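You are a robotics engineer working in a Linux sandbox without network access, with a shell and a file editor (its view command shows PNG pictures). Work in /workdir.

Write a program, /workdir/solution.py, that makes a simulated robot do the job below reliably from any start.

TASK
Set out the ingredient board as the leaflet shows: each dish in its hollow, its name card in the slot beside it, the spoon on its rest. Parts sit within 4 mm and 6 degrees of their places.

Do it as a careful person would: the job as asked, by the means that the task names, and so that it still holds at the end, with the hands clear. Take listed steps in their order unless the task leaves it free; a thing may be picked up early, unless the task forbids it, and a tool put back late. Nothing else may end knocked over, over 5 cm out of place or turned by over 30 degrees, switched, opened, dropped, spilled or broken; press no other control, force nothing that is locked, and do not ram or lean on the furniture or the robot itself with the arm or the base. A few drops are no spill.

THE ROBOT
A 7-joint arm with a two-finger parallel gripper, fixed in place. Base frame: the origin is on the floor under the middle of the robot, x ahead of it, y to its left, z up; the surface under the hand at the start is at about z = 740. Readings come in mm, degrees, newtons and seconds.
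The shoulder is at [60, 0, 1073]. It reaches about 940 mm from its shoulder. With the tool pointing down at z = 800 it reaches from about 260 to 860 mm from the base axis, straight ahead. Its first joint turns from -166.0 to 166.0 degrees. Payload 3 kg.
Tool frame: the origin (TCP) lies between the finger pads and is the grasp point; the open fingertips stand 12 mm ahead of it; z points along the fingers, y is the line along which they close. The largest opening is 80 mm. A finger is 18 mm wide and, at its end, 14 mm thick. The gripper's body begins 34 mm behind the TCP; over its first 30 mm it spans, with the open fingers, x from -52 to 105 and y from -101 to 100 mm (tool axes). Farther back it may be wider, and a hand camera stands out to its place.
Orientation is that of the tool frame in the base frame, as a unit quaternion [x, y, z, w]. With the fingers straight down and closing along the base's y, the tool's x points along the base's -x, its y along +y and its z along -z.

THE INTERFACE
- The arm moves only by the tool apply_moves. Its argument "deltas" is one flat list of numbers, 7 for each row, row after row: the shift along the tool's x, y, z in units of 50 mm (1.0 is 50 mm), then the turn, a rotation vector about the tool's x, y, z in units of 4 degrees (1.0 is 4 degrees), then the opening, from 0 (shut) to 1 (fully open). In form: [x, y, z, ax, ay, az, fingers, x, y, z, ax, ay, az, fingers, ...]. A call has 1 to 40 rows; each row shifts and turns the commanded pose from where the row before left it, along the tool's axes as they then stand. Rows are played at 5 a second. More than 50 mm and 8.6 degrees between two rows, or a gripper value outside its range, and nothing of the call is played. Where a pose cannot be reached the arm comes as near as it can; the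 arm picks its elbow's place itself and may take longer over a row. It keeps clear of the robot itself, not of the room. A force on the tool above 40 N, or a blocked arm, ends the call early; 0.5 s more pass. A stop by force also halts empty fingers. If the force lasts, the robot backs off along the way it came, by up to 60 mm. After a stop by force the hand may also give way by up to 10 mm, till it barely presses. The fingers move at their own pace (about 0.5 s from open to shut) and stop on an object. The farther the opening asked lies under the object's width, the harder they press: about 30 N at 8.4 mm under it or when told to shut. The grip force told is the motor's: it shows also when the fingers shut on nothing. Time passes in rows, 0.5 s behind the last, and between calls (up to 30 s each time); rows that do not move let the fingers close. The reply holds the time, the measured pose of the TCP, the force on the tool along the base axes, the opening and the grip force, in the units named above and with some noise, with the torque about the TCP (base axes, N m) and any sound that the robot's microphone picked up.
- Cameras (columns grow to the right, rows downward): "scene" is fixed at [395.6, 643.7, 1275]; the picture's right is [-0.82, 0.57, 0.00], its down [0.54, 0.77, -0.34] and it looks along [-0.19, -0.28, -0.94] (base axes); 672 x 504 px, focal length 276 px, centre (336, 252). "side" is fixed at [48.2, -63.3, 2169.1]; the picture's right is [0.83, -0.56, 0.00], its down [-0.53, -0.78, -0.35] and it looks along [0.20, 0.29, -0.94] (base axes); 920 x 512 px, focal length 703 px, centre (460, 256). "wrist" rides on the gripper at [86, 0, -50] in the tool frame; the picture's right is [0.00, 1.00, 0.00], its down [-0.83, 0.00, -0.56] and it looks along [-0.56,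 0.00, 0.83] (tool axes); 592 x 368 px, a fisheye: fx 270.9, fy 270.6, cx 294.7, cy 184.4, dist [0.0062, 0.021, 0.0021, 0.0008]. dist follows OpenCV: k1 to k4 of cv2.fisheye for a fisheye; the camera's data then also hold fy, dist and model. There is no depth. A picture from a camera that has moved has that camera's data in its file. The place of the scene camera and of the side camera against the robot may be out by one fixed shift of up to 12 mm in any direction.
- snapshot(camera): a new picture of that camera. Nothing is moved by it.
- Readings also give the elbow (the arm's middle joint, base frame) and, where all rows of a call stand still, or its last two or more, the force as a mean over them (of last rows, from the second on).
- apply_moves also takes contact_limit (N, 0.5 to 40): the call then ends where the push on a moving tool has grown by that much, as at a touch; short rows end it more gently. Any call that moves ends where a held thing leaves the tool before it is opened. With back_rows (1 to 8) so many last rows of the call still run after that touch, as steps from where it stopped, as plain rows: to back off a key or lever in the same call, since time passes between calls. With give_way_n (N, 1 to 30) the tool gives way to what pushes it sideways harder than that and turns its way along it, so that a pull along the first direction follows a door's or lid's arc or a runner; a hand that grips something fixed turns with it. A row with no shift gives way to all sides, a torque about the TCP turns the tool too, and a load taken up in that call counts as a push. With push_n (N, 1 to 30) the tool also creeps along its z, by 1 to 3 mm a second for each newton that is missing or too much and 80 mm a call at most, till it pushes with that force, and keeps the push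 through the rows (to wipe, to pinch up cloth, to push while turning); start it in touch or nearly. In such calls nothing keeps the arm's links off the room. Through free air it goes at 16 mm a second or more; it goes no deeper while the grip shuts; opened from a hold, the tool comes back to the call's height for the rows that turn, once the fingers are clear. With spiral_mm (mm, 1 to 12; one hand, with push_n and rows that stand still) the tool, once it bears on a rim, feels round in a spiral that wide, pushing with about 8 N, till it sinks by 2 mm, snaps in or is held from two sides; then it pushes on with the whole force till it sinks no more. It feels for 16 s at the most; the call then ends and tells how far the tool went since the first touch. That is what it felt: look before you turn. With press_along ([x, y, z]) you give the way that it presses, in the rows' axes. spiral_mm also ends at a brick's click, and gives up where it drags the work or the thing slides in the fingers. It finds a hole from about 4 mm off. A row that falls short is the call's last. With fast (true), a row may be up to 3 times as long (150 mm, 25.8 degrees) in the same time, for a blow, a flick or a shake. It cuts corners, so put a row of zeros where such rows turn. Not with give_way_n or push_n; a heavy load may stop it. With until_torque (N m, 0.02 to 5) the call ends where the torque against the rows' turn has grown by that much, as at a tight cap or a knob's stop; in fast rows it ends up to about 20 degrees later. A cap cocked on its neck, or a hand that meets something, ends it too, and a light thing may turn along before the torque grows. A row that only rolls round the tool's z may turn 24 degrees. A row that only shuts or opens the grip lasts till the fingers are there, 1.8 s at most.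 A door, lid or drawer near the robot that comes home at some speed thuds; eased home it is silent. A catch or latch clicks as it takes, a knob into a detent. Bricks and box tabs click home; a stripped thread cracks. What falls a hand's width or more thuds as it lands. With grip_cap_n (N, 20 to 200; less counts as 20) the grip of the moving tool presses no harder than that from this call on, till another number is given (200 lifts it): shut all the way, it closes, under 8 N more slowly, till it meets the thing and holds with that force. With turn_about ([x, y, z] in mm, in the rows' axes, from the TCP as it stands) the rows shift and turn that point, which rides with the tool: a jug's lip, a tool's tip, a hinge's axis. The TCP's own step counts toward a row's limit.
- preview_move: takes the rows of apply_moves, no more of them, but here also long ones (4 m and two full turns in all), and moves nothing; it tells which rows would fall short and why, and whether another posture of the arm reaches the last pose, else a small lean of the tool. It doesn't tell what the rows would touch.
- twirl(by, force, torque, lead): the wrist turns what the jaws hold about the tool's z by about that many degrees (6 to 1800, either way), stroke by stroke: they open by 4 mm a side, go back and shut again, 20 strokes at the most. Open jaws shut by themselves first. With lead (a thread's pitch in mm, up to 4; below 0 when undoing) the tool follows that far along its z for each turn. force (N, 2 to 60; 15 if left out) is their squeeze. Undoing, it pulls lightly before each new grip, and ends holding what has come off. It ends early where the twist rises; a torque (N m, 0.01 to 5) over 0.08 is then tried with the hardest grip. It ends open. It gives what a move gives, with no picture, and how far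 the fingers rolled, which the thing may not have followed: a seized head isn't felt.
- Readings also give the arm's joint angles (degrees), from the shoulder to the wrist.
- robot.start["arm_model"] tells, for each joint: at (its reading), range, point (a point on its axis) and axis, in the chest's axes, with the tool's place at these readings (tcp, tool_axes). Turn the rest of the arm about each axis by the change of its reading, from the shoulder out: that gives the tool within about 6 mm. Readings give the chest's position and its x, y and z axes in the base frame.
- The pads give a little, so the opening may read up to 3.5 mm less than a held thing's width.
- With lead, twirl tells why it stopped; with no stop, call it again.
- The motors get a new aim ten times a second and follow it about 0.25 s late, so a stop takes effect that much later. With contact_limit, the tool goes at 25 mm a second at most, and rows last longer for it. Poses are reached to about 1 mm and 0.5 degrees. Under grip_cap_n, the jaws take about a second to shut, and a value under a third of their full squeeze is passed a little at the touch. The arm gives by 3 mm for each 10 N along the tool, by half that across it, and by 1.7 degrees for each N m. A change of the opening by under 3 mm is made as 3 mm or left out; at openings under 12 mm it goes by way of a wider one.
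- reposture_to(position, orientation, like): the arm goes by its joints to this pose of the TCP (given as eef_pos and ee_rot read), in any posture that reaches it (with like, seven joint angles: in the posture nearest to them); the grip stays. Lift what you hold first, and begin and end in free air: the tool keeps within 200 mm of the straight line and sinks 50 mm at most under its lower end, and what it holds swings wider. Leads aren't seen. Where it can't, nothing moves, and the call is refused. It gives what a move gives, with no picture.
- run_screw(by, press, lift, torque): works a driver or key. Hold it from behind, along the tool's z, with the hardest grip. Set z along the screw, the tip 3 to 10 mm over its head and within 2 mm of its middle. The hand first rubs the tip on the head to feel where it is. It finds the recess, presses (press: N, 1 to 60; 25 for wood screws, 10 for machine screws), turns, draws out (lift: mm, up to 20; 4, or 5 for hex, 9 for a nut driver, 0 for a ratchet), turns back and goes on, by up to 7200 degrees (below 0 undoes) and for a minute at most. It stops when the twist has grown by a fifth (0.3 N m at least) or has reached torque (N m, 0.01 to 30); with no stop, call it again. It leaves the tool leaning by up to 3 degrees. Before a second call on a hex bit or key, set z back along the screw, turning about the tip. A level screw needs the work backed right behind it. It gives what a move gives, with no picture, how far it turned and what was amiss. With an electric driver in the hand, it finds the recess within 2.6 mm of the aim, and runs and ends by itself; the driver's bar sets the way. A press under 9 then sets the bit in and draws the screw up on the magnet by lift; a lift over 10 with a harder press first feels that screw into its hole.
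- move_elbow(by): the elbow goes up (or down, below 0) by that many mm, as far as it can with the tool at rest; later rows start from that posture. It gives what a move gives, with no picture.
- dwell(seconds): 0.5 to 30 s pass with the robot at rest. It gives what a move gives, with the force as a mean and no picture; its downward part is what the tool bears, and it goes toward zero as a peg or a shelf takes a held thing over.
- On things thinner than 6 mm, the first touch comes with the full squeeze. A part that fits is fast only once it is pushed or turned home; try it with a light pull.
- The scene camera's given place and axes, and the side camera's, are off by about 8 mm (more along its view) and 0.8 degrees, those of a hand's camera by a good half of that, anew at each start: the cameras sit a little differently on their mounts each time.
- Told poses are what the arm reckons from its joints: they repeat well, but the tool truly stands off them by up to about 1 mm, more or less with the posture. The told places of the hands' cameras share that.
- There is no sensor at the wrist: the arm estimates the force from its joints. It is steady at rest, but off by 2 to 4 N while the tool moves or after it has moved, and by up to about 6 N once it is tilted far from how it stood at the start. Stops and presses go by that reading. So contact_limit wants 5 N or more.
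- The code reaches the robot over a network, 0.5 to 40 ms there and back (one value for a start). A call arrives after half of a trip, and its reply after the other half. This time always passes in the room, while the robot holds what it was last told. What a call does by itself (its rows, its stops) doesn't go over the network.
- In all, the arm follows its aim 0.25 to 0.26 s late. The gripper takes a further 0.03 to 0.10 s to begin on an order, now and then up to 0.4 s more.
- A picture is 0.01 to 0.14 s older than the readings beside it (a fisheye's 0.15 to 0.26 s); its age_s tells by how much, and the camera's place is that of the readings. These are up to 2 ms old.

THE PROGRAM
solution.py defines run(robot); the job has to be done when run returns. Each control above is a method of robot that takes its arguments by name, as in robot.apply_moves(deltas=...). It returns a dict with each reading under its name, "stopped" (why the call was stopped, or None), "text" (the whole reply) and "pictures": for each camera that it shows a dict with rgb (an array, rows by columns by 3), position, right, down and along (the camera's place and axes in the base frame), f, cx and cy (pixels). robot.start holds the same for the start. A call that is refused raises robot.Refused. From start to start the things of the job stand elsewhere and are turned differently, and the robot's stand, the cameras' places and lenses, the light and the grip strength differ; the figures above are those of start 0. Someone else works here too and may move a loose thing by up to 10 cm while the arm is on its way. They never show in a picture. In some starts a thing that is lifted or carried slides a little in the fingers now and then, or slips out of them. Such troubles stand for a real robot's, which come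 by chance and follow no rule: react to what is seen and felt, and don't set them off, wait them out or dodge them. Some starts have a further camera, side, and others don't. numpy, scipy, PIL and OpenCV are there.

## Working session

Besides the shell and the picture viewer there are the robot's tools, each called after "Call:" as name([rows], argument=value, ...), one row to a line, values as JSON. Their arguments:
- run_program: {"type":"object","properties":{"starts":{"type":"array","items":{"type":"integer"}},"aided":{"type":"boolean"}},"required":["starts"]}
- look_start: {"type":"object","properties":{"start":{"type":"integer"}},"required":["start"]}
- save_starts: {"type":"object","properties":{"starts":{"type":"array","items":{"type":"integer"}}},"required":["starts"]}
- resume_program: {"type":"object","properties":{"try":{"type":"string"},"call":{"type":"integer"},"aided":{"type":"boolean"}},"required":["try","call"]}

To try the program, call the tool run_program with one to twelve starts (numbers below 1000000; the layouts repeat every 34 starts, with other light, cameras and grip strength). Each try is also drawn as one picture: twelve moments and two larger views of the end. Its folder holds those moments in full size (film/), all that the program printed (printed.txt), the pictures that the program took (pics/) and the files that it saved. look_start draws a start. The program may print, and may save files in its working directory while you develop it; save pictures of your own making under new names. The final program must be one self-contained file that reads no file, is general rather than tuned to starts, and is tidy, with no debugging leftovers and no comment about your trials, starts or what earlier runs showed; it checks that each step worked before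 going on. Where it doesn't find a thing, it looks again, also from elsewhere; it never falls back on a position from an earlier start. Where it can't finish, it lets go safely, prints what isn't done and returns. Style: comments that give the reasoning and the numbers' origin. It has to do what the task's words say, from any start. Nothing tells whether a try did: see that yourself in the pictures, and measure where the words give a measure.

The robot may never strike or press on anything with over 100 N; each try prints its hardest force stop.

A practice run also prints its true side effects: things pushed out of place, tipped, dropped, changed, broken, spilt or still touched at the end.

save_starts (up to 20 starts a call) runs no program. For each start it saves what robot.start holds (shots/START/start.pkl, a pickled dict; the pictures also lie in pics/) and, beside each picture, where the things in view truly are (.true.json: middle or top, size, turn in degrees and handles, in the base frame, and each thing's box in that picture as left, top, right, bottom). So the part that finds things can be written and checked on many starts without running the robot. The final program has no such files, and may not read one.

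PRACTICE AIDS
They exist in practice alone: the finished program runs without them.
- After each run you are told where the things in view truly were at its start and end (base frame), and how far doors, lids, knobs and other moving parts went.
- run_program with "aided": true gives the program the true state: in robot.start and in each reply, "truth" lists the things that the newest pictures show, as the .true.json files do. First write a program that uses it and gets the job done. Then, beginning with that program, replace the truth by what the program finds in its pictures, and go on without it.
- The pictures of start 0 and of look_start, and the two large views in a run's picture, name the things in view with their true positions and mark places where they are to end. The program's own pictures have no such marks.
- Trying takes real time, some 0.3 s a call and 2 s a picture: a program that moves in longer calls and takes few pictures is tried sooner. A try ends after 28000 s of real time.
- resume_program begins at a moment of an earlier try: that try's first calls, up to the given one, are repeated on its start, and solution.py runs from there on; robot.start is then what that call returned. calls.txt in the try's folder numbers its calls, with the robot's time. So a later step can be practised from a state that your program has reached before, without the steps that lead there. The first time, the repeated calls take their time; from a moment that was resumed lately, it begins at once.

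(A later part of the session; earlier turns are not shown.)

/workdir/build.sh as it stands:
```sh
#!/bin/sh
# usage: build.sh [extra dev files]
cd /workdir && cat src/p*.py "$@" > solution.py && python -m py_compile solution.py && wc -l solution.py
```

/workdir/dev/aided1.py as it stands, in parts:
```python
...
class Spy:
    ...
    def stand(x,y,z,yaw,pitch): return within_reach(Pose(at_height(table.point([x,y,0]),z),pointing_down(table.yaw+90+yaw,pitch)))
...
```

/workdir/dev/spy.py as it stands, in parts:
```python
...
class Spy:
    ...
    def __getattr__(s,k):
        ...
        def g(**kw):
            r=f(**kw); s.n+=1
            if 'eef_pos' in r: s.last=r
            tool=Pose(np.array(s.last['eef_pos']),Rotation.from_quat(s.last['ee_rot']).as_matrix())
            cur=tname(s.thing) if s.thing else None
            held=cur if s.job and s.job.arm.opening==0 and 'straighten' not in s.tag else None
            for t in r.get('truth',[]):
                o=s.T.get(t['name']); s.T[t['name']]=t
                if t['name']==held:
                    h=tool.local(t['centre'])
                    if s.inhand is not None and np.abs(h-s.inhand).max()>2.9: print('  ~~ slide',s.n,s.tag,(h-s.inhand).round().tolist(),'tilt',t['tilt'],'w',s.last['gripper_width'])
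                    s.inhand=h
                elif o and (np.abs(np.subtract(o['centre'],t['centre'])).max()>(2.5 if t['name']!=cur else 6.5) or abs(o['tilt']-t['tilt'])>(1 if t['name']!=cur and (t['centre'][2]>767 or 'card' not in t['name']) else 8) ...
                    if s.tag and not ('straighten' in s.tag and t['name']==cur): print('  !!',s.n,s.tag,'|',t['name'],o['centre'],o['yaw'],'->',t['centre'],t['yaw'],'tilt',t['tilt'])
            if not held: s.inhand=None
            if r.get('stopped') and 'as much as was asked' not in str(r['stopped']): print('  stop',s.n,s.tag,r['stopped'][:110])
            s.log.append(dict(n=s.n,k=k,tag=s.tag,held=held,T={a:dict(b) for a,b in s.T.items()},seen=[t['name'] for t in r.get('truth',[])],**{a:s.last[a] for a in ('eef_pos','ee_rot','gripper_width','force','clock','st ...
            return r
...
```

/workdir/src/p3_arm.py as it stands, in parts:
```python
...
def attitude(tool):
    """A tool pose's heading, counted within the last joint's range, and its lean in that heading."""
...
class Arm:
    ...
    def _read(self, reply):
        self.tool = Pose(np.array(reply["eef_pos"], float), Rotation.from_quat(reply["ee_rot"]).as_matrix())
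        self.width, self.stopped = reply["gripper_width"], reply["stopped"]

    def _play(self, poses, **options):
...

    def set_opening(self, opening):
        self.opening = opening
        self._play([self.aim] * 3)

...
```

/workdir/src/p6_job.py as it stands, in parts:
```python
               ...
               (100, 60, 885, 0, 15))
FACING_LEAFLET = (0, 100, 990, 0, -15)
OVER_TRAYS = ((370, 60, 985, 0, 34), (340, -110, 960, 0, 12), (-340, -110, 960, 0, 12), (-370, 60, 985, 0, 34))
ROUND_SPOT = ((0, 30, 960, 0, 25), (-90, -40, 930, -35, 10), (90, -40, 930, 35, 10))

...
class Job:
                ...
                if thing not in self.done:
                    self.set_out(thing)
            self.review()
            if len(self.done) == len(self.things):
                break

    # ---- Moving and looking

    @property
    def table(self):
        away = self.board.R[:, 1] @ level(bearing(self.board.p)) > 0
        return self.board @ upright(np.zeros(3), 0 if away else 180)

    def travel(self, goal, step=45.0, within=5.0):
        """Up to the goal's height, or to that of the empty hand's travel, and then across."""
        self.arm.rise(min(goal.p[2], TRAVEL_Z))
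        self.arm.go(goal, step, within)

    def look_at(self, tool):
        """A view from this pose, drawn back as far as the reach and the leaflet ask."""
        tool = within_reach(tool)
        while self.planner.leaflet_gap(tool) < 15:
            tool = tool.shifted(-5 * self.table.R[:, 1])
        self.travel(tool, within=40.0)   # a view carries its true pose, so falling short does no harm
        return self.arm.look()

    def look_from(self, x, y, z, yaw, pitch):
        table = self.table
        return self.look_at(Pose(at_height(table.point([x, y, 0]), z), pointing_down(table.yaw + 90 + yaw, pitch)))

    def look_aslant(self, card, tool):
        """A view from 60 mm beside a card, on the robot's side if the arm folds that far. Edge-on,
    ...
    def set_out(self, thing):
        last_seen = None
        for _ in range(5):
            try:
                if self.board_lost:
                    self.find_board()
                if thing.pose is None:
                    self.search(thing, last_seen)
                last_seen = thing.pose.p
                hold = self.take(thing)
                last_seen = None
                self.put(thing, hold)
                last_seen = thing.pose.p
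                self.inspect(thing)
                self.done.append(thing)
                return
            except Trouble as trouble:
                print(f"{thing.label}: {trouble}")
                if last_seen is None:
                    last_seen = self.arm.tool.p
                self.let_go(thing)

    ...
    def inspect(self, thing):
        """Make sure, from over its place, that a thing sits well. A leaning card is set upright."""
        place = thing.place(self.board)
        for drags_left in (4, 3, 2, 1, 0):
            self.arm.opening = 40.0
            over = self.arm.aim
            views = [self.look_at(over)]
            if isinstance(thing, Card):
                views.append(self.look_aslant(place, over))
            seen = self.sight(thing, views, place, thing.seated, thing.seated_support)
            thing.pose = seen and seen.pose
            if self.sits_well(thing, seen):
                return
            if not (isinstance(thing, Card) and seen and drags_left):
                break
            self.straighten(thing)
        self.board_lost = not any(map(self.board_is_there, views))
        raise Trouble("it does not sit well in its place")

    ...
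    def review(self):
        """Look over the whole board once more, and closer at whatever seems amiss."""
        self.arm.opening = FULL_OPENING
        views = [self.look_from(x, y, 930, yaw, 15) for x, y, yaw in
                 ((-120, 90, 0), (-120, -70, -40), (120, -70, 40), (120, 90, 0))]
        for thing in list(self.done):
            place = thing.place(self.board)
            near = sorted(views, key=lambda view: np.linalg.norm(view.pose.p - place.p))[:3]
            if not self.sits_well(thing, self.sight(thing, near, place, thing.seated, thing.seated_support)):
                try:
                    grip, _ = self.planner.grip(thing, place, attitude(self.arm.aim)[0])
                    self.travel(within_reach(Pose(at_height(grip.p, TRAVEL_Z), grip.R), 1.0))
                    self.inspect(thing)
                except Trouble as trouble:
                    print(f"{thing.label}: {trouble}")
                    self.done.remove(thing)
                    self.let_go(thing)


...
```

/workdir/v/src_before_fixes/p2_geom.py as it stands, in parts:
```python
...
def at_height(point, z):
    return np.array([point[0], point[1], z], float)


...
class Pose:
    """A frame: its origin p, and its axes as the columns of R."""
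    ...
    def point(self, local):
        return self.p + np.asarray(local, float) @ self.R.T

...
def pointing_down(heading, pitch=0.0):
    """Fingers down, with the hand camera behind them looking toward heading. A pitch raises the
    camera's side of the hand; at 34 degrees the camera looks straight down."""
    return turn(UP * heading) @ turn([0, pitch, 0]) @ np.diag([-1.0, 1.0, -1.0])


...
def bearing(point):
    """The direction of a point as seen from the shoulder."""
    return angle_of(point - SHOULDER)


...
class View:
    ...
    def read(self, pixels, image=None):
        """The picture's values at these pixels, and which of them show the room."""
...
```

```bash
cd /workdir && grep -H -e "left the tool" -e "slipped" -e "~~" -e '!!' runs/*/printed.txt | cut -c6-200 | grep -v "^0\(1[0-2]\|0\)" | head -80; ls runs
```

```text
013_start11/printed.txt:  !! call 280 set tomato card tomato name card moved [582.0, 584.0, 769.0] -42.0 -> [581.0, 583.0, 769.0] -42.0 0 eef [581.3, 582.9, 884.8]
013_start11/printed.txt:  !! call 298 carry onion card onion name card moved [850.0, 259.0, 861.0] -62.0 -> [833.0, 228.0, 757.0] -45.0 90 eef [842.8, 270.5, 885.1]
013_start28/printed.txt:  !! call 112 hover ginger dish ginger portion dish moved [733.0, 54.0, 765.0] -128.0 -> [798.0, 85.0, 765.0] -128.0 0 eef [755.4, 27.4, 811.8]
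013_start28/printed.txt:  !! call 277 set potato card potato name card moved [642.0, 535.0, 769.0] -44.0 -> [643.0, 536.0, 769.0] -44.0 8 eef [641.3, 535.2, 884.5]
013_start29/printed.txt:  !! call 37 hover chilli dish chilli portion dish moved [344.0, 598.0, 765.0] -49.0 -> [307.0, 655.0, 765.0] -46.0 0 eef [366.5, 570.5, 812.0]
013_start29/printed.txt:  !! call 237 set chilli card chilli name card moved [638.0, 289.0, 769.0] -45.0 -> [637.0, 287.0, 769.0] -45.0 5 eef [628.4, 297.1, 885.3]
013_start29/printed.txt:  !! call 312 set onion card onion name card moved [522.0, 104.0, 769.0] -45.0 -> [522.0, 105.0, 769.0] -45.0 0 eef [523.2, 104.2, 885.0]
013_start29/printed.txt:  !! call 337 set ginger card ginger name card moved [276.0, 353.0, 769.0] -45.0 -> [276.0, 352.0, 769.0] -45.0 0 eef [276.2, 352.5, 884.1]
013_start29/printed.txt:  !! call 362 set carrot card tomato name card moved [460.0, 465.0, 769.0] -45.0 -> [461.0, 466.0, 769.0] -45.0 0 eef [368.5, 146.3, 884.8]
013_start29/printed.txt:  !! call 362 set carrot card carrot name card moved [379.0, 137.0, 769.0] -45.0 -> [378.0, 136.0, 769.0] -45.0 0 eef [368.5, 146.3, 884.8]
013_start4/printed.txt:  !! call 62 hover onion dish onion portion dish moved [688.0, -212.0, 765.0] -134.0 -> [717.0, -206.0, 765.0] -134.0 0 eef [665.2, -239.6, 811.3]
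013_start4/printed.txt:  !! call 154 carry fenugreek dish tomato name card moved [308.0, -699.0, 765.0] -135.0 -> [311.0, -697.0, 765.0] -135.0 3 eef [338.0, -637.4, 885.0]
013_start4/printed.txt:  !! call 154 carry fenugreek dish fenugreek name card moved [275.0, -667.0, 765.0] -135.0 -> [275.0, -665.0, 765.0] -135.0 6 eef [338.0, -637.4, 885.0]
013_start4/printed.txt:  stop call 154 carry fenugreek dish stopped in row 6: the held thing left the tool; the commanded pose is now the measured one
013_start4/printed.txt:TROUBLE fenugreek dish carry fenugreek dish 154 a move was stopped: stopped in row 6: the held thing left the tool; the commanded pose is now the measured one [268.0, -744.
013_start4/printed.txt:  !! call 230 set fenugreek card fenugreek name card moved [486.0, -529.0, 769.0] -134.0 -> [485.0, -528.0, 769.0] -134.0 0 eef [495.4, -518.3, 884.9]
013_start4/printed.txt:  !! call 305 set onion card onion name card moved [590.0, -308.0, 769.0] -134.0 -> [590.0, -308.0, 769.0] -134.0 0 eef [598.1, -297.8, 884.2]
013_start4/printed.txt:  !! call 319 grip tomato card fenugreek portion dish moved [268.0, -744.0, 789.0] -173.0 -> [277.0, -732.0, 779.0] -168.0 14 eef [319.7, -686.6, 885.3]
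013_start4/printed.txt:  !! call 340 take chilli card fenugreek portion dish moved [277.0, -732.0, 779.0] -168.0 -> [276.0, -734.0, 780.0] -167.0 11 eef [252.5, -624.4, 782.5]
013_start4/printed.txt:  !! call 344 grip chilli card fenugreek portion dish moved [275.0, -735.0, 779.0] -167.0 -> [274.0, -735.0, 779.0] -167.0 13 eef [252.1, -624.0, 884.2]
014_start34/printed.txt:  ~~ slide 130 set_out/put/carry potato dish [-0.0, -1.0, 8.0] tilt 1 w 2.2
014_start34/printed.txt:  !! 280 set_out/let_go chilli card | chilli name card [548.0, 397.0, 769.0] -48.0 -> [546.0, 395.0, 769.0] -48.0 tilt 0
014_start34/printed.txt:  !! 332 set_out/put ginger card | chilli name card [546.0, 395.0, 769.0] -48.0 -> [547.0, 395.0, 769.0] -48.0 tilt 0
014_start35/printed.txt:  !! 224 set_out/put chilli card | chilli name card [638.0, 432.0, 769.0] -46.0 -> [639.0, 434.0, 769.0] -46.0 tilt 8
014_start36/printed.txt:  ~~ slide 129 set_out/put/carry potato dish [-21.0, -29.0, 62.0] tilt 9 w 0.0
014_start36/printed.txt:  stop 129 set_out/put/carry potato dish stopped in row 9: the held thing left the tool; the commanded pose is now the measured one
014_start36/printed.txt:potato dish: a move was stopped: stopped in row 9: the held thing left the tool; the commanded pose is now the measured one
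014_start37/printed.txt:  ~~ slide 65 set_out/take tomato dish [0.0, -0.0, 14.0] tilt 2 w 3.7
014_start38/printed.txt:  !! 79 set_out/take tomato dish | tomato portion dish [138.0, -711.0, 765.0] -135.0 -> [125.0, -646.0, 765.0] -138.0 tilt 0
014_start38/printed.txt:  !! 80 set_out/take tomato dish | tomato portion dish [125.0, -646.0, 765.0] -138.0 -> [120.0, -618.0, 765.0] -136.0 tilt 0
014_start39/printed.txt:  !! 142 set_out/take fenugreek dish | fenugreek portion dish [837.0, 193.0, 771.0] -45.0 -> [785.0, 125.0, 771.0] -44.0 tilt 0
014_start40/printed.txt:  !! 198 set_out/put tomato card | tomato name card [747.0, 141.0, 776.0] -89.0 -> [747.0, 142.0, 769.0] -89.0 tilt 0
014_start40/printed.txt:  !! 452 set_out/put/insert carrot card | fenugreek name card [457.0, 66.0, 769.0] -89.0 -> [458.0, 66.0, 769.0] -89.0 tilt 0
014_start41/printed.txt:  !! 272 set_out/put/insert/grip_afresh tomato card | tomato name card [536.0, 601.0, 783.0] -48.0 -> [532.0, 604.0, 779.0] -48.0 tilt 0
014_start41/printed.txt:  ~~ slide 455 set_out/put/insert tomato card [2.0, -1.0, 3.0] tilt 4 w 2.3
014_start41/printed.txt:  !! 464 set_out/let_go tomato card | tomato name card [803.0, 278.0, 782.0] -48.0 -> [807.0, 270.0, 770.0] -45.0 tilt 17
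014_start41/printed.txt:  !! 475 set_out/take tomato card | potato name card [676.0, 144.0, 765.0] -45.0 -> [672.0, 149.0, 765.0] -47.0 tilt 0
014_start41/printed.txt:  !! 475 set_out/take tomato card | ginger name card [643.0, 111.0, 765.0] -45.0 -> [637.0, 119.0, 765.0] -48.0 tilt 0
014_start41/printed.txt:  !! 475 set_out/take tomato card | carrot name card [709.0, 176.0, 765.0] -45.0 -> [706.0, 180.0, 765.0] -48.0 tilt 0
014_start41/printed.txt:  !! 482 set_out/put/insert/grip_afresh tomato card | tomato name card [532.0, 604.0, 787.0] -48.0 -> [524.0, 614.0, 779.0] -48.0 tilt 3
014_start41/printed.txt:  !! 524 set_out/put tomato card | tomato name card [521.0, 609.0, 779.0] -49.0 -> [527.0, 603.0, 776.0] -50.0 tilt 25
014_start41/printed.txt:  !! 549 set_out/put/insert/grip_afresh tomato card | tomato name card [530.0, 606.0, 784.0] -48.0 -> [528.0, 609.0, 779.0] -48.0 tilt 2
014_start41/printed.txt:  ~~ slide 552 set_out/put/insert/carry tomato card [-30.0, -0.0, 84.0] tilt 2 w 0.0
014_start41/printed.txt:  ~~ slide 553 set_out/put/insert/carry tomato card [-1.0, 8.0, -2.0] tilt 2 w 0.0
014_start41/printed.txt:tomato card: it slipped out of the fingers
014_start41/printed.txt:  !! 584 set_out/put/insert/grip_afresh tomato card | tomato name card [537.0, 598.0, 782.0] -48.0 -> [538.0, 596.0, 779.0] -48.0 tilt 2
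014_start41/printed.txt:  ~~ slide 616 set_out/put/insert potato card [-0.0, 0.0, 4.0] tilt 0 w 2.2
014_start41/printed.txt:  !! 618 set_out/put/insert potato card | tomato name card [536.0, 591.0, 769.0] -48.0 -> [536.0, 591.0, 769.0] -48.0 tilt 0
014_start41/printed.txt:  ~~ slide 766 set_out/put/insert carrot card [-1.0, 1.0, 4.0] tilt 1 w 2.2
017_start11/printed.txt:  ~~ slide 409 inspect/straighten tomato card [-11.0, -1.0, -65.0] tilt 7 w 0.0
017_start11/printed.txt:  ~~ slide 410 inspect/straighten tomato card [-4.0, 1.0, -14.0] tilt 8 w 0.0
017_start11/printed.txt:  ~~ slide 413 inspect/straighten tomato card [14.0, -0.0, 79.0] tilt 0 w 0.0
017_start11/printed.txt:  ~~ slide 433 inspect/straighten potato card [12.0, -0.0, -66.0] tilt 8 w 0.0
017_start11/printed.txt:  ~~ slide 434 inspect/straighten potato card [2.0, 1.0, -15.0] tilt 8 w 0.0
017_start11/printed.txt:  ~~ slide 437 inspect/straighten potato card [-14.0, -1.0, 79.0] tilt 0 w 0.0
017_start11/printed.txt:  ~~ slide 457 inspect/straighten chilli card [0.0, -1.0, -6.0] tilt 5 w 0.0
017_start11/printed.txt:  ~~ slide 472 inspect/straighten ginger card [0.0, 0.0, -67.0] tilt 8 w 0.0
017_start11/printed.txt:  ~~ slide 473 inspect/straighten ginger card [1.0, 0.0, -15.0] tilt 7 w 0.0
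017_start11/printed.txt:  ~~ slide 476 inspect/straighten ginger card [1.0, 1.0, 81.0] tilt 8 w 0.0
017_start11/printed.txt:  ~~ slide 484 inspect/straighten ginger card [-0.0, -0.0, -68.0] tilt 8 w 0.0
017_start11/printed.txt:  ~~ slide 485 inspect/straighten ginger card [-0.0, 1.0, -14.0] tilt 8 w 0.0
017_start11/printed.txt:  ~~ slide 488 inspect/straighten ginger card [0.0, 1.0, 82.0] tilt 8 w 0.0
017_start11/printed.txt:  ~~ slide 496 inspect/straighten ginger card [-0.0, -0.0, -68.0] tilt 8 w 0.0
017_start11/printed.txt:  ~~ slide 497 inspect/straighten ginger card [0.0, 1.0, -14.0] tilt 8 w 0.0
017_start11/printed.txt:  ~~ slide 500 inspect/straighten ginger card [-0.0, 1.0, 81.0] tilt 8 w 0.0
017_start11/printed.txt:  ~~ slide 520 inspect/straighten onion card [0.0, 0.0, -68.0] tilt 8 w 0.0
017_start11/printed.txt:  ~~ slide 521 inspect/straighten onion card [-0.0, 1.0, -14.0] tilt 7 w 0.0
017_start11/printed.txt:  ~~ slide 524 inspect/straighten onion card [-1.0, 3.0, 81.0] tilt 8 w 0.0
017_start11/printed.txt:  ~~ slide 532 inspect/straighten onion card [0.0, 0.0, -68.0] tilt 8 w 0.0
017_start11/printed.txt:  ~~ slide 533 inspect/straighten onion card [-0.0, 1.0, -14.0] tilt 8 w 0.0
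017_start11/printed.txt:  ~~ slide 536 inspect/straighten onion card [-0.0, 1.0, 82.0] tilt 8 w 0.0
017_start11/printed.txt:  ~~ slide 544 inspect/straighten onion card [0.0, 0.0, -68.0] tilt 8 w 0.0
017_start11/printed.txt:  ~~ slide 545 inspect/straighten onion card [-0.0, 1.0, -14.0] tilt 7 w 0.0
017_start11/printed.txt:  ~~ slide 548 inspect/straighten onion card [-0.0, 2.0, 82.0] tilt 8 w 0.0
017_start11/printed.txt:  ~~ slide 568 inspect/straighten fenugreek card [-1.0, 0.0, -68.0] tilt 8 w 0.0
017_start11/printed.txt:  ~~ slide 569 inspect/straighten fenugreek card [1.0, -0.0, -15.0] tilt 7 w 0.0
017_start11/printed.txt:  ~~ slide 572 inspect/straighten fenugreek card [-0.0, 1.0, 81.0] tilt 8 w 0.0
017_start11/printed.txt:  ~~ slide 580 inspect/straighten fenugreek card [0.0, 1.0, -67.0] tilt 8 w 0.0
017_start11/printed.txt:  ~~ slide 581 inspect/straighten fenugreek card [-0.0, 0.0, -15.0] tilt 7 w 0.0
017_start11/printed.txt:  ~~ slide 584 inspect/straighten fenugreek card [0.0, 1.0, 81.0] tilt 8 w 0.0
002_start1
004_start0
005_start0
006_start0
007_start0
008_start0
009_start0
010_start29
011_start0
012_start0
013_start11
013_start28
013_start29
013_start4
014_start34
014_start35
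014_start36
014_start37
014_start38
014_start39
014_start40
014_start41
015_start0
015_start35
016_start0
016_start35
017_start11
017_start40
017_start41
018_start11
018_start40
019_start42
019_start43
020_start42
```

```bash
cd /workdir && python - <<'EOF'
p='src/p3_arm.py'; s=open(p).read()
s=s.replace('''        self.width, self.stopped = reply["gripper_width"], reply["stopped"]
''','''        self.width, self.joints, self.stopped = reply["gripper_width"], reply["joint angles"], reply["stopped"]
''')
s=s.replace('''    def set_opening(self, opening):''','''    @property
    def twisted(self):
        """The arm places its elbow itself, and over many moves that can creep round till a joint is
        at its stop. In the plain posture the third joint stays within 45 degrees."""
        return abs(self.joints[2]) > 55

    def untwist(self):
        """Back to the plain posture, with the elbow over the line from the shoulder to the hand."""
        tool, joints = self.tool, self.joints
        plain = [bearing(tool.p), 20, 0, joints[3], 0, joints[5], bearing(tool.p) - attitude(tool)[0]]
        with suppress(self.robot.Refused):
            self._read(self.robot.reposture_to(position=tool.p.tolist(), like=[float(a) for a in plain],
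                                               orientation=Rotation.from_matrix(tool.R).as_quat().tolist()))
        self.aim = self.tool

    def set_opening(self, opening):''')
open(p,'w').write(s)
p='src/p6_job.py'; s=open(p).read()
s=s.replace('''    def look_from(self, x, y, z, yaw, pitch):
        table = self.table
        return self.look_at(Pose(at_height(table.point([x, y, 0]), z), pointing_down(table.yaw + 90 + yaw, pitch)))
''','''    def stand(self, x, y, z, yaw, pitch):
        table = self.table
        return Pose(at_height(table.point([x, y, 0]), z), pointing_down(table.yaw + 90 + yaw, pitch))

    def look_from(self, *stand):
        return self.look_at(self.stand(*stand))

    def untwist(self):
        if self.arm.twisted:
            self.travel(self.stand(*OPEN_AIR), within=40.0)
            self.arm.untwist()
''')
s=s.replace('''FACING_LEAFLET = (0, 100, 990, 0, -15)
''','''FACING_LEAFLET = (0, 100, 990, 0, -15)
OPEN_AIR = (0, 0, 1000, 0, 10)   # the hand may stray by 200 mm from here while the arm changes posture
''')
s=s.replace('''            try:
                if self.board_lost:
''','''            try:
                self.untwist()
                if self.board_lost:
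''')
s=s.replace('''                try:
                    grip, _ = self.planner.grip''','''                try:
                    self.untwist()
                    grip, _ = self.planner.grip''')
s=s.replace("for drags_left in (4, 3, 2, 1, 0):","for drags_left in range(6, -1, -1):")
open(p,'w').write(s)
p='dev/spy.py'; s=open(p).read()
s=s.replace("            r=f(**kw); s.n+=1\n","            r=f(**kw); s.n+=1\n            if k=='reposture_to': print('  repost',s.n,s.last['joint angles'],r['joint angles'])\n")
open(p,'w').write(s)
EOF
./build.sh dev/spy.py
```

```text
1544 solution.py
```

Call:
run_program(starts=[4,44,46,47,48,49], aided=true)

```text
start 4: the program ran to its end; ended at 574 s after 410 calls; force stops 0; side effects: none; picture: runs/021_start4/film.png
truly, at the start (base frame, mm): ingredient board middle [421.0, -386.0, 756.0], turned 46.0 degrees; pointing spoon middle [599.0, -134.0, 754.0], turned -44.0 degrees; potato portion dish middle [822.0, -167.0, 771.0], turned -134.0 degrees; potato name card middle [177.0, -569.0, 765.0], turned -135.0 degrees; tomato portion dish middle [138.0, -711.0, 765.0], turned -135.0 degrees; tomato name card middle [308.0, -699.0, 765.0], turned -135.0 degrees; chilli portion dish middle [764.0, -287.0, 765.0], turned -134.0 degrees; chilli name card middle [243.0, -634.0, 765.0], turned -135.0 degrees; ginger portion dish middle [21.0, -648.0, 765.0], turned -103.0 degrees; ginger name card middle [145.0, -537.0, 765.0], turned -135.0 degrees; onion portion dish middle [688.0, -212.0, 765.0], turned -134.0 degrees; onion name card middle [340.0, -732.0, 765.0], turned -135.0 degrees; fenugreek portion dish middle [228.0, -801.0, 771.0], turned -135.0 degrees; fenugreek name card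 middle [275.0, -667.0, 765.0], turned -135.0 degrees; carrot portion dish middle [670.0, -17.0, 771.0], turned -45.0 degrees; carrot name card middle [210.0, -602.0, 765.0], turned -135.0 degrees
truly, at the end (base frame, mm): ingredient board middle [421.0, -386.0, 756.0], turned 46.0 degrees; pointing spoon middle [632.0, -380.0, 768.0], turned 45.0 degrees; potato portion dish middle [378.0, -345.0, 775.0], turned -133.0 degrees; potato name card middle [316.0, -285.0, 769.0], turned -135.0 degrees; tomato portion dish middle [271.0, -415.0, 769.0], turned -137.0 degrees; tomato name card middle [229.0, -375.0, 769.0], turned -134.0 degrees; chilli portion dish middle [445.0, -237.0, 769.0], turned -135.0 degrees; chilli name card middle [404.0, -196.0, 769.0], turned -135.0 degrees; ginger portion dish middle [308.0, -505.0, 769.0], turned -103.0 degrees; ginger name card middle [344.0, -558.0, 769.0], turned -134.0 degrees; onion portion dish middle [537.0, -272.0, 769.0], turned -133.0 degrees; onion name card middle [590.0, -308.0, 769.0], turned -135.0 degrees; fenugreek portion dish middle [420.0, -482.0, 775.0], turned -135.0 degrees; fenugreek name card middle [486.0, -527.0, 769.0], turned -135.0 degrees; carrot portion dish middle [516.0, -384.0, 775.0], turned -63.0 degrees; carrot name card middle [560.0, -452.0, 769.0], turned -134.0 degrees
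  >> 278 set_out/put/insert/grip_afresh onion card
The board is set out.
calls 410 clock 573.7

start 44: the program ran to its end; ended at 599 s after 431 calls; force stops 0; side effects: none; picture: runs/021_start44/film.png
truly, at the start (base frame, mm): ingredient board middle [374.0, 330.0, 756.0], turned -42.0 degrees; pointing spoon middle [104.0, 501.0, 754.0], turned 42.0 degrees; potato portion dish middle [153.0, 722.0, 771.0], turned -48.0 degrees; potato name card middle [534.0, 71.0, 765.0], turned -45.0 degrees; tomato portion dish middle [675.0, 32.0, 765.0], turned -45.0 degrees; tomato name card middle [664.0, 202.0, 765.0], turned -45.0 degrees; chilli portion dish middle [268.0, 655.0, 765.0], turned -48.0 degrees; chilli name card middle [599.0, 136.0, 765.0], turned -45.0 degrees; ginger portion dish middle [599.0, -45.0, 765.0], turned -45.0 degrees; ginger name card middle [501.0, 39.0, 765.0], turned -45.0 degrees; onion portion dish middle [188.0, 584.0, 765.0], turned -48.0 degrees; onion name card middle [697.0, 234.0, 765.0], turned -45.0 degrees; fenugreek portion dish middle [766.0, 122.0, 771.0], turned -45.0 degrees; fenugreek name card middle [631.0, 169.0, 765.0], turned -45.0 degrees; carrot portion dish middle [20.0, 600.0, 771.0], turned -48.0 degrees; carrot name card middle [566.0, 104.0, 765.0], turned -45.0 degrees
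truly, at the end (base frame, mm): ingredient board middle [374.0, 330.0, 756.0], turned -42.0 degrees; pointing spoon middle [388.0, 120.0, 768.0], turned -43.0 degrees; potato portion dish middle [415.0, 375.0, 775.0], turned -49.0 degrees; potato name card middle [473.0, 436.0, 769.0], turned -42.0 degrees; tomato portion dish middle [340.0, 479.0, 769.0], turned -45.0 degrees; tomato name card middle [380.0, 521.0, 769.0], turned -42.0 degrees; chilli portion dish middle [526.0, 310.0, 769.0], turned -47.0 degrees; chilli name card middle [564.0, 353.0, 769.0], turned -42.0 degrees; ginger portion dish middle [251.0, 438.0, 769.0], turned -45.0 degrees; ginger name card middle [200.0, 399.0, 769.0], turned -42.0 degrees; onion portion dish middle [494.0, 216.0, 769.0], turned -48.0 degrees; onion name card middle [459.0, 163.0, 769.0], turned -42.0 degrees; fenugreek portion dish middle [279.0, 328.0, 775.0], turned -45.0 degrees; fenugreek name card middle [235.0, 259.0, 769.0], turned -42.0 degrees; carrot portion dish middle [381.0, 236.0, 775.0], turned -54.0 degrees; carrot name card middle [312.0, 189.0, 769.0], turned -42.0 degrees
  survey missed chilli card
  repost 98 [-28.3, -17.8, 72.4, 133.3, 17.8, 63.9, -15.3] [42.1, -5.2, 4.3, 134.0, 0.5, 61.4, -1.7]
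  ~~ slide 152 set_out/put/carry carrot dish [0.0, -1.0, 4.0] tilt 1 w 2.6
  >> 182 set_out/search chilli card
  >> 377 set_out/put/insert/grip_afresh fenugreek card
The board is set out.
calls 431 clock 599.0

start 46: the program ran to its end; ended at 588 s after 412 calls; force stops 0; side effects: none; picture: runs/021_start46/film.png
truly, at the start (base frame, mm): ingredient board middle [421.0, 459.0, 756.0], turned -44.0 degrees; pointing spoon middle [146.0, 598.0, 754.0], turned 47.0 degrees; potato portion dish middle [157.0, 803.0, 771.0], turned -139.0 degrees; potato name card middle [564.0, 186.0, 765.0], turned -45.0 degrees; tomato portion dish middle [705.0, 147.0, 765.0], turned -45.0 degrees; tomato name card middle [693.0, 317.0, 765.0], turned -45.0 degrees; chilli portion dish middle [299.0, 763.0, 765.0], turned -43.0 degrees; chilli name card middle [628.0, 252.0, 765.0], turned -45.0 degrees; ginger portion dish middle [659.0, 29.0, 765.0], turned 48.0 degrees; ginger name card middle [531.0, 153.0, 765.0], turned -45.0 degrees; onion portion dish middle [224.0, 687.0, 765.0], turned -43.0 degrees; onion name card middle [725.0, 350.0, 765.0], turned -45.0 degrees; fenugreek portion dish middle [795.0, 239.0, 771.0], turned -45.0 degrees; fenugreek name card middle [661.0, 284.0, 765.0], turned -45.0 degrees; carrot portion dish middle [14.0, 672.0, 771.0], turned 8.0 degrees; carrot name card middle [596.0, 219.0, 765.0], turned -45.0 degrees
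truly, at the end (base frame, mm): ingredient board middle [421.0, 459.0, 756.0], turned -44.0 degrees; pointing spoon middle [428.0, 248.0, 768.0], turned -45.0 degrees; potato portion dish middle [461.0, 502.0, 775.0], turned -135.0 degrees; potato name card middle [522.0, 563.0, 769.0], turned -44.0 degrees; tomato portion dish middle [392.0, 608.0, 769.0], turned -44.0 degrees; tomato name card middle [433.0, 650.0, 769.0], turned -44.0 degrees; chilli portion dish middle [572.0, 433.0, 769.0], turned -35.0 degrees; chilli name card middle [612.0, 476.0, 769.0], turned -44.0 degrees; ginger portion dish middle [302.0, 571.0, 769.0], turned 47.0 degrees; ginger name card middle [250.0, 534.0, 769.0], turned -44.0 degrees; onion portion dish middle [538.0, 342.0, 769.0], turned -45.0 degrees; onion name card middle [500.0, 290.0, 769.0], turned -44.0 degrees; fenugreek portion dish middle [325.0, 460.0, 775.0], turned -46.0 degrees; fenugreek name card middle [280.0, 393.0, 769.0], turned -44.0 degrees; carrot portion dish middle [424.0, 365.0, 775.0], turned -1.0 degrees; carrot name card middle [356.0, 319.0, 769.0], turned -44.0 degrees
  ~~ slide 218 set_out/put/carry chilli card [0.0, 0.0, 5.0] tilt 0 w 2.1
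  >> 220 set_out/put/insert/grip_afresh chilli card
  !! 285 set_out/put ginger card | potato name card [523.0, 564.0, 769.0] -44.0 -> [522.0, 563.0, 769.0] -44.0 tilt 0
  repost 347 [3.5, 24.2, 53.7, 106.7, -18.4, 69.4, 18.4] [49.6, 15.3, 2.0, 107.3, 1.1, 67.1, 5.2]
The board is set out.
calls 412 clock 587.7

start 47: the program ran to its end; ended at 635 s after 452 calls; force stops 0; side effects: none; picture: runs/021_start47/film.png
truly, at the start (base frame, mm): ingredient board middle [370.0, 395.0, 756.0], turned -46.0 degrees; pointing spoon middle [85.0, 563.0, 754.0], turned 44.0 degrees; potato portion dish middle [122.0, 793.0, 771.0], turned 121.0 degrees; potato name card middle [534.0, 142.0, 765.0], turned -45.0 degrees; tomato portion dish middle [675.0, 103.0, 765.0], turned -45.0 degrees; tomato name card middle [664.0, 272.0, 765.0], turned -45.0 degrees; chilli portion dish middle [244.0, 722.0, 765.0], turned -46.0 degrees; chilli name card middle [599.0, 207.0, 765.0], turned -45.0 degrees; ginger portion dish middle [576.0, 68.0, 765.0], turned -142.0 degrees; ginger name card middle [501.0, 110.0, 765.0], turned -45.0 degrees; onion portion dish middle [166.0, 649.0, 765.0], turned -46.0 degrees; onion name card middle [697.0, 305.0, 765.0], turned -45.0 degrees; fenugreek portion dish middle [766.0, 193.0, 771.0], turned -45.0 degrees; fenugreek name card middle [631.0, 240.0, 765.0], turned -45.0 degrees; carrot portion dish middle [-24.0, 645.0, 771.0], turned -93.0 degrees; carrot name card middle [566.0, 175.0, 765.0], turned -45.0 degrees
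truly, at the end (base frame, mm): ingredient board middle [370.0, 395.0, 756.0], turned -46.0 degrees; pointing spoon middle [369.0, 183.0, 768.0], turned -46.0 degrees; potato portion dish middle [413.0, 438.0, 775.0], turned 130.0 degrees; potato name card middle [475.0, 495.0, 769.0], turned -46.0 degrees; tomato portion dish middle [345.0, 545.0, 769.0], turned -44.0 degrees; tomato name card middle [387.0, 584.0, 769.0], turned -46.0 degrees; chilli portion dish middle [520.0, 366.0, 769.0], turned -26.0 degrees; chilli name card middle [562.0, 405.0, 769.0], turned -46.0 degrees; ginger portion dish middle [253.0, 509.0, 769.0], turned -141.0 degrees; ginger name card middle [202.0, 474.0, 769.0], turned -46.0 degrees; onion portion dish middle [482.0, 274.0, 769.0], turned -46.0 degrees; onion name card middle [445.0, 222.0, 769.0], turned -46.0 degrees; fenugreek portion dish middle [274.0, 397.0, 775.0], turned -48.0 degrees; fenugreek name card middle [227.0, 333.0, 769.0], turned -46.0 degrees; carrot portion dish middle [370.0, 298.0, 775.0], turned -75.0 degrees; carrot name card middle [300.0, 256.0, 769.0], turned -46.0 degrees
  ~~ slide 224 set_out/put/carry potato card [-0.0, 0.0, 5.0] tilt 0 w 2.0
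  >> 226 set_out/put/insert/grip_afresh potato card
  >> 247 set_out/inspect/straighten potato card
  ~~ slide 352 set_out/put/insert fenugreek card [0.0, 1.0, 3.0] tilt 3 w 2.0
  >> 358 set_out/put/insert/grip_afresh fenugreek card
The board is set out.
calls 452 clock 634.9

start 48: the program ran to its end; ended at 561 s after 401 calls; force stops 0; side effects: none; picture: runs/021_start48/film.png
truly, at the start (base frame, mm): ingredient board middle [504.0, 382.0, 756.0], turned -45.0 degrees; pointing spoon middle [201.0, 517.0, 754.0], turned 42.0 degrees; potato portion dish middle [230.0, 762.0, 771.0], turned 166.0 degrees; potato name card middle [640.0, 107.0, 765.0], turned -45.0 degrees; tomato portion dish middle [781.0, 67.0, 765.0], turned -45.0 degrees; tomato name card middle [770.0, 237.0, 765.0], turned -45.0 degrees; chilli portion dish middle [390.0, 675.0, 765.0], turned -104.0 degrees; chilli name card middle [705.0, 172.0, 765.0], turned -45.0 degrees; ginger portion dish middle [706.0, 0.0, 765.0], turned 53.0 degrees; ginger name card middle [607.0, 74.0, 765.0], turned -45.0 degrees; onion portion dish middle [285.0, 600.0, 765.0], turned -48.0 degrees; onion name card middle [803.0, 269.0, 765.0], turned -45.0 degrees; fenugreek portion dish middle [872.0, 158.0, 771.0], turned -45.0 degrees; fenugreek name card middle [738.0, 204.0, 765.0], turned -45.0 degrees; carrot portion dish middle [117.0, 616.0, 771.0], turned -48.0 degrees; carrot name card middle [672.0, 139.0, 765.0], turned -45.0 degrees
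truly, at the end (base frame, mm): ingredient board middle [504.0, 382.0, 756.0], turned -45.0 degrees; pointing spoon middle [508.0, 172.0, 768.0], turned -45.0 degrees; potato portion dish middle [546.0, 425.0, 775.0], turned 177.0 degrees; potato name card middle [607.0, 484.0, 769.0], turned -45.0 degrees; tomato portion dish middle [476.0, 532.0, 769.0], turned -47.0 degrees; tomato name card middle [519.0, 572.0, 769.0], turned -45.0 degrees; chilli portion dish middle [654.0, 355.0, 769.0], turned -84.0 degrees; chilli name card middle [695.0, 396.0, 769.0], turned -45.0 degrees; ginger portion dish middle [387.0, 496.0, 769.0], turned 53.0 degrees; ginger name card middle [333.0, 458.0, 769.0], turned -45.0 degrees; onion portion dish middle [618.0, 263.0, 769.0], turned -49.0 degrees; onion name card middle [582.0, 212.0, 769.0], turned -45.0 degrees; fenugreek portion dish middle [410.0, 385.0, 775.0], turned -46.0 degrees; fenugreek name card middle [362.0, 317.0, 769.0], turned -44.0 degrees; carrot portion dish middle [505.0, 286.0, 775.0], turned -49.0 degrees; carrot name card middle [437.0, 242.0, 769.0], turned -45.0 degrees
  !! 360 set_out/put fenugreek card | fenugreek portion dish [408.0, 382.0, 775.0] -47.0 -> [410.0, 385.0, 775.0] -46.0 tilt 0
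The board is set out.
calls 401 clock 561.2

start 49: the program ran to its end; ended at 626 s after 455 calls; force stops 0; side effects: none; picture: runs/021_start49/film.png
truly, at the start (base frame, mm): ingredient board middle [469.0, 421.0, 756.0], turned -44.0 degrees; pointing spoon middle [161.0, 573.0, 754.0], turned 43.0 degrees; potato portion dish middle [183.0, 763.0, 771.0], turned 53.0 degrees; potato name card middle [605.0, 142.0, 765.0], turned -45.0 degrees; tomato portion dish middle [746.0, 103.0, 765.0], turned -45.0 degrees; tomato name card middle [735.0, 272.0, 765.0], turned -45.0 degrees; chilli portion dish middle [324.0, 728.0, 765.0], turned -47.0 degrees; chilli name card middle [670.0, 207.0, 765.0], turned -45.0 degrees; ginger portion dish middle [668.0, -6.0, 765.0], turned 103.0 degrees; ginger name card middle [572.0, 110.0, 765.0], turned -45.0 degrees; onion portion dish middle [270.0, 646.0, 765.0], turned -48.0 degrees; onion name card middle [767.0, 305.0, 765.0], turned -45.0 degrees; fenugreek portion dish middle [837.0, 193.0, 771.0], turned -45.0 degrees; fenugreek name card middle [702.0, 240.0, 765.0], turned -45.0 degrees; carrot portion dish middle [63.0, 648.0, 771.0], turned 106.0 degrees; carrot name card middle [637.0, 175.0, 765.0], turned -45.0 degrees
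truly, at the end (base frame, mm): ingredient board middle [469.0, 421.0, 756.0], turned -44.0 degrees; pointing spoon middle [478.0, 211.0, 768.0], turned -44.0 degrees; potato portion dish middle [511.0, 465.0, 775.0], turned 53.0 degrees; potato name card middle [570.0, 526.0, 769.0], turned -44.0 degrees; tomato portion dish middle [439.0, 571.0, 769.0], turned -46.0 degrees; tomato name card middle [480.0, 612.0, 769.0], turned -43.0 degrees; chilli portion dish middle [621.0, 397.0, 769.0], turned -48.0 degrees; chilli name card middle [660.0, 440.0, 769.0], turned -44.0 degrees; ginger portion dish middle [348.0, 534.0, 769.0], turned 105.0 degrees; ginger name card middle [298.0, 493.0, 769.0], turned -43.0 degrees; onion portion dish middle [586.0, 306.0, 769.0], turned -49.0 degrees; onion name card middle [551.0, 252.0, 769.0], turned -43.0 degrees; fenugreek portion dish middle [375.0, 421.0, 775.0], turned -44.0 degrees; fenugreek name card middle [329.0, 353.0, 769.0], turned -44.0 degrees; carrot portion dish middle [474.0, 326.0, 775.0], turned 104.0 degrees; carrot name card middle [406.0, 281.0, 769.0], turned -44.0 degrees
  !! 79 set_out/take onion dish | onion portion dish [270.0, 646.0, 765.0] -48.0 -> [266.0, 677.0, 765.0] -49.0 tilt 0
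onion dish: it is not where it was
  >> 83 set_out/search onion dish
  ~~ slide 166 set_out/take carrot dish [-1.0, 14.0, 51.0] tilt 0 w 0.0
  stop 166 set_out/take carrot dish stopped in row 6: the held thing left the tool; the commanded pose is now the measured one
carrot dish: a move was stopped: stopped in row 6: the held thing left the tool; the commanded pose is now the measured one
  >> 170 set_out/search carrot dish
  >> 437 review/inspect fenugreek card
  >> 443 review/inspect/straighten fenugreek card
The board is set out.
calls 455 clock 625.5
```

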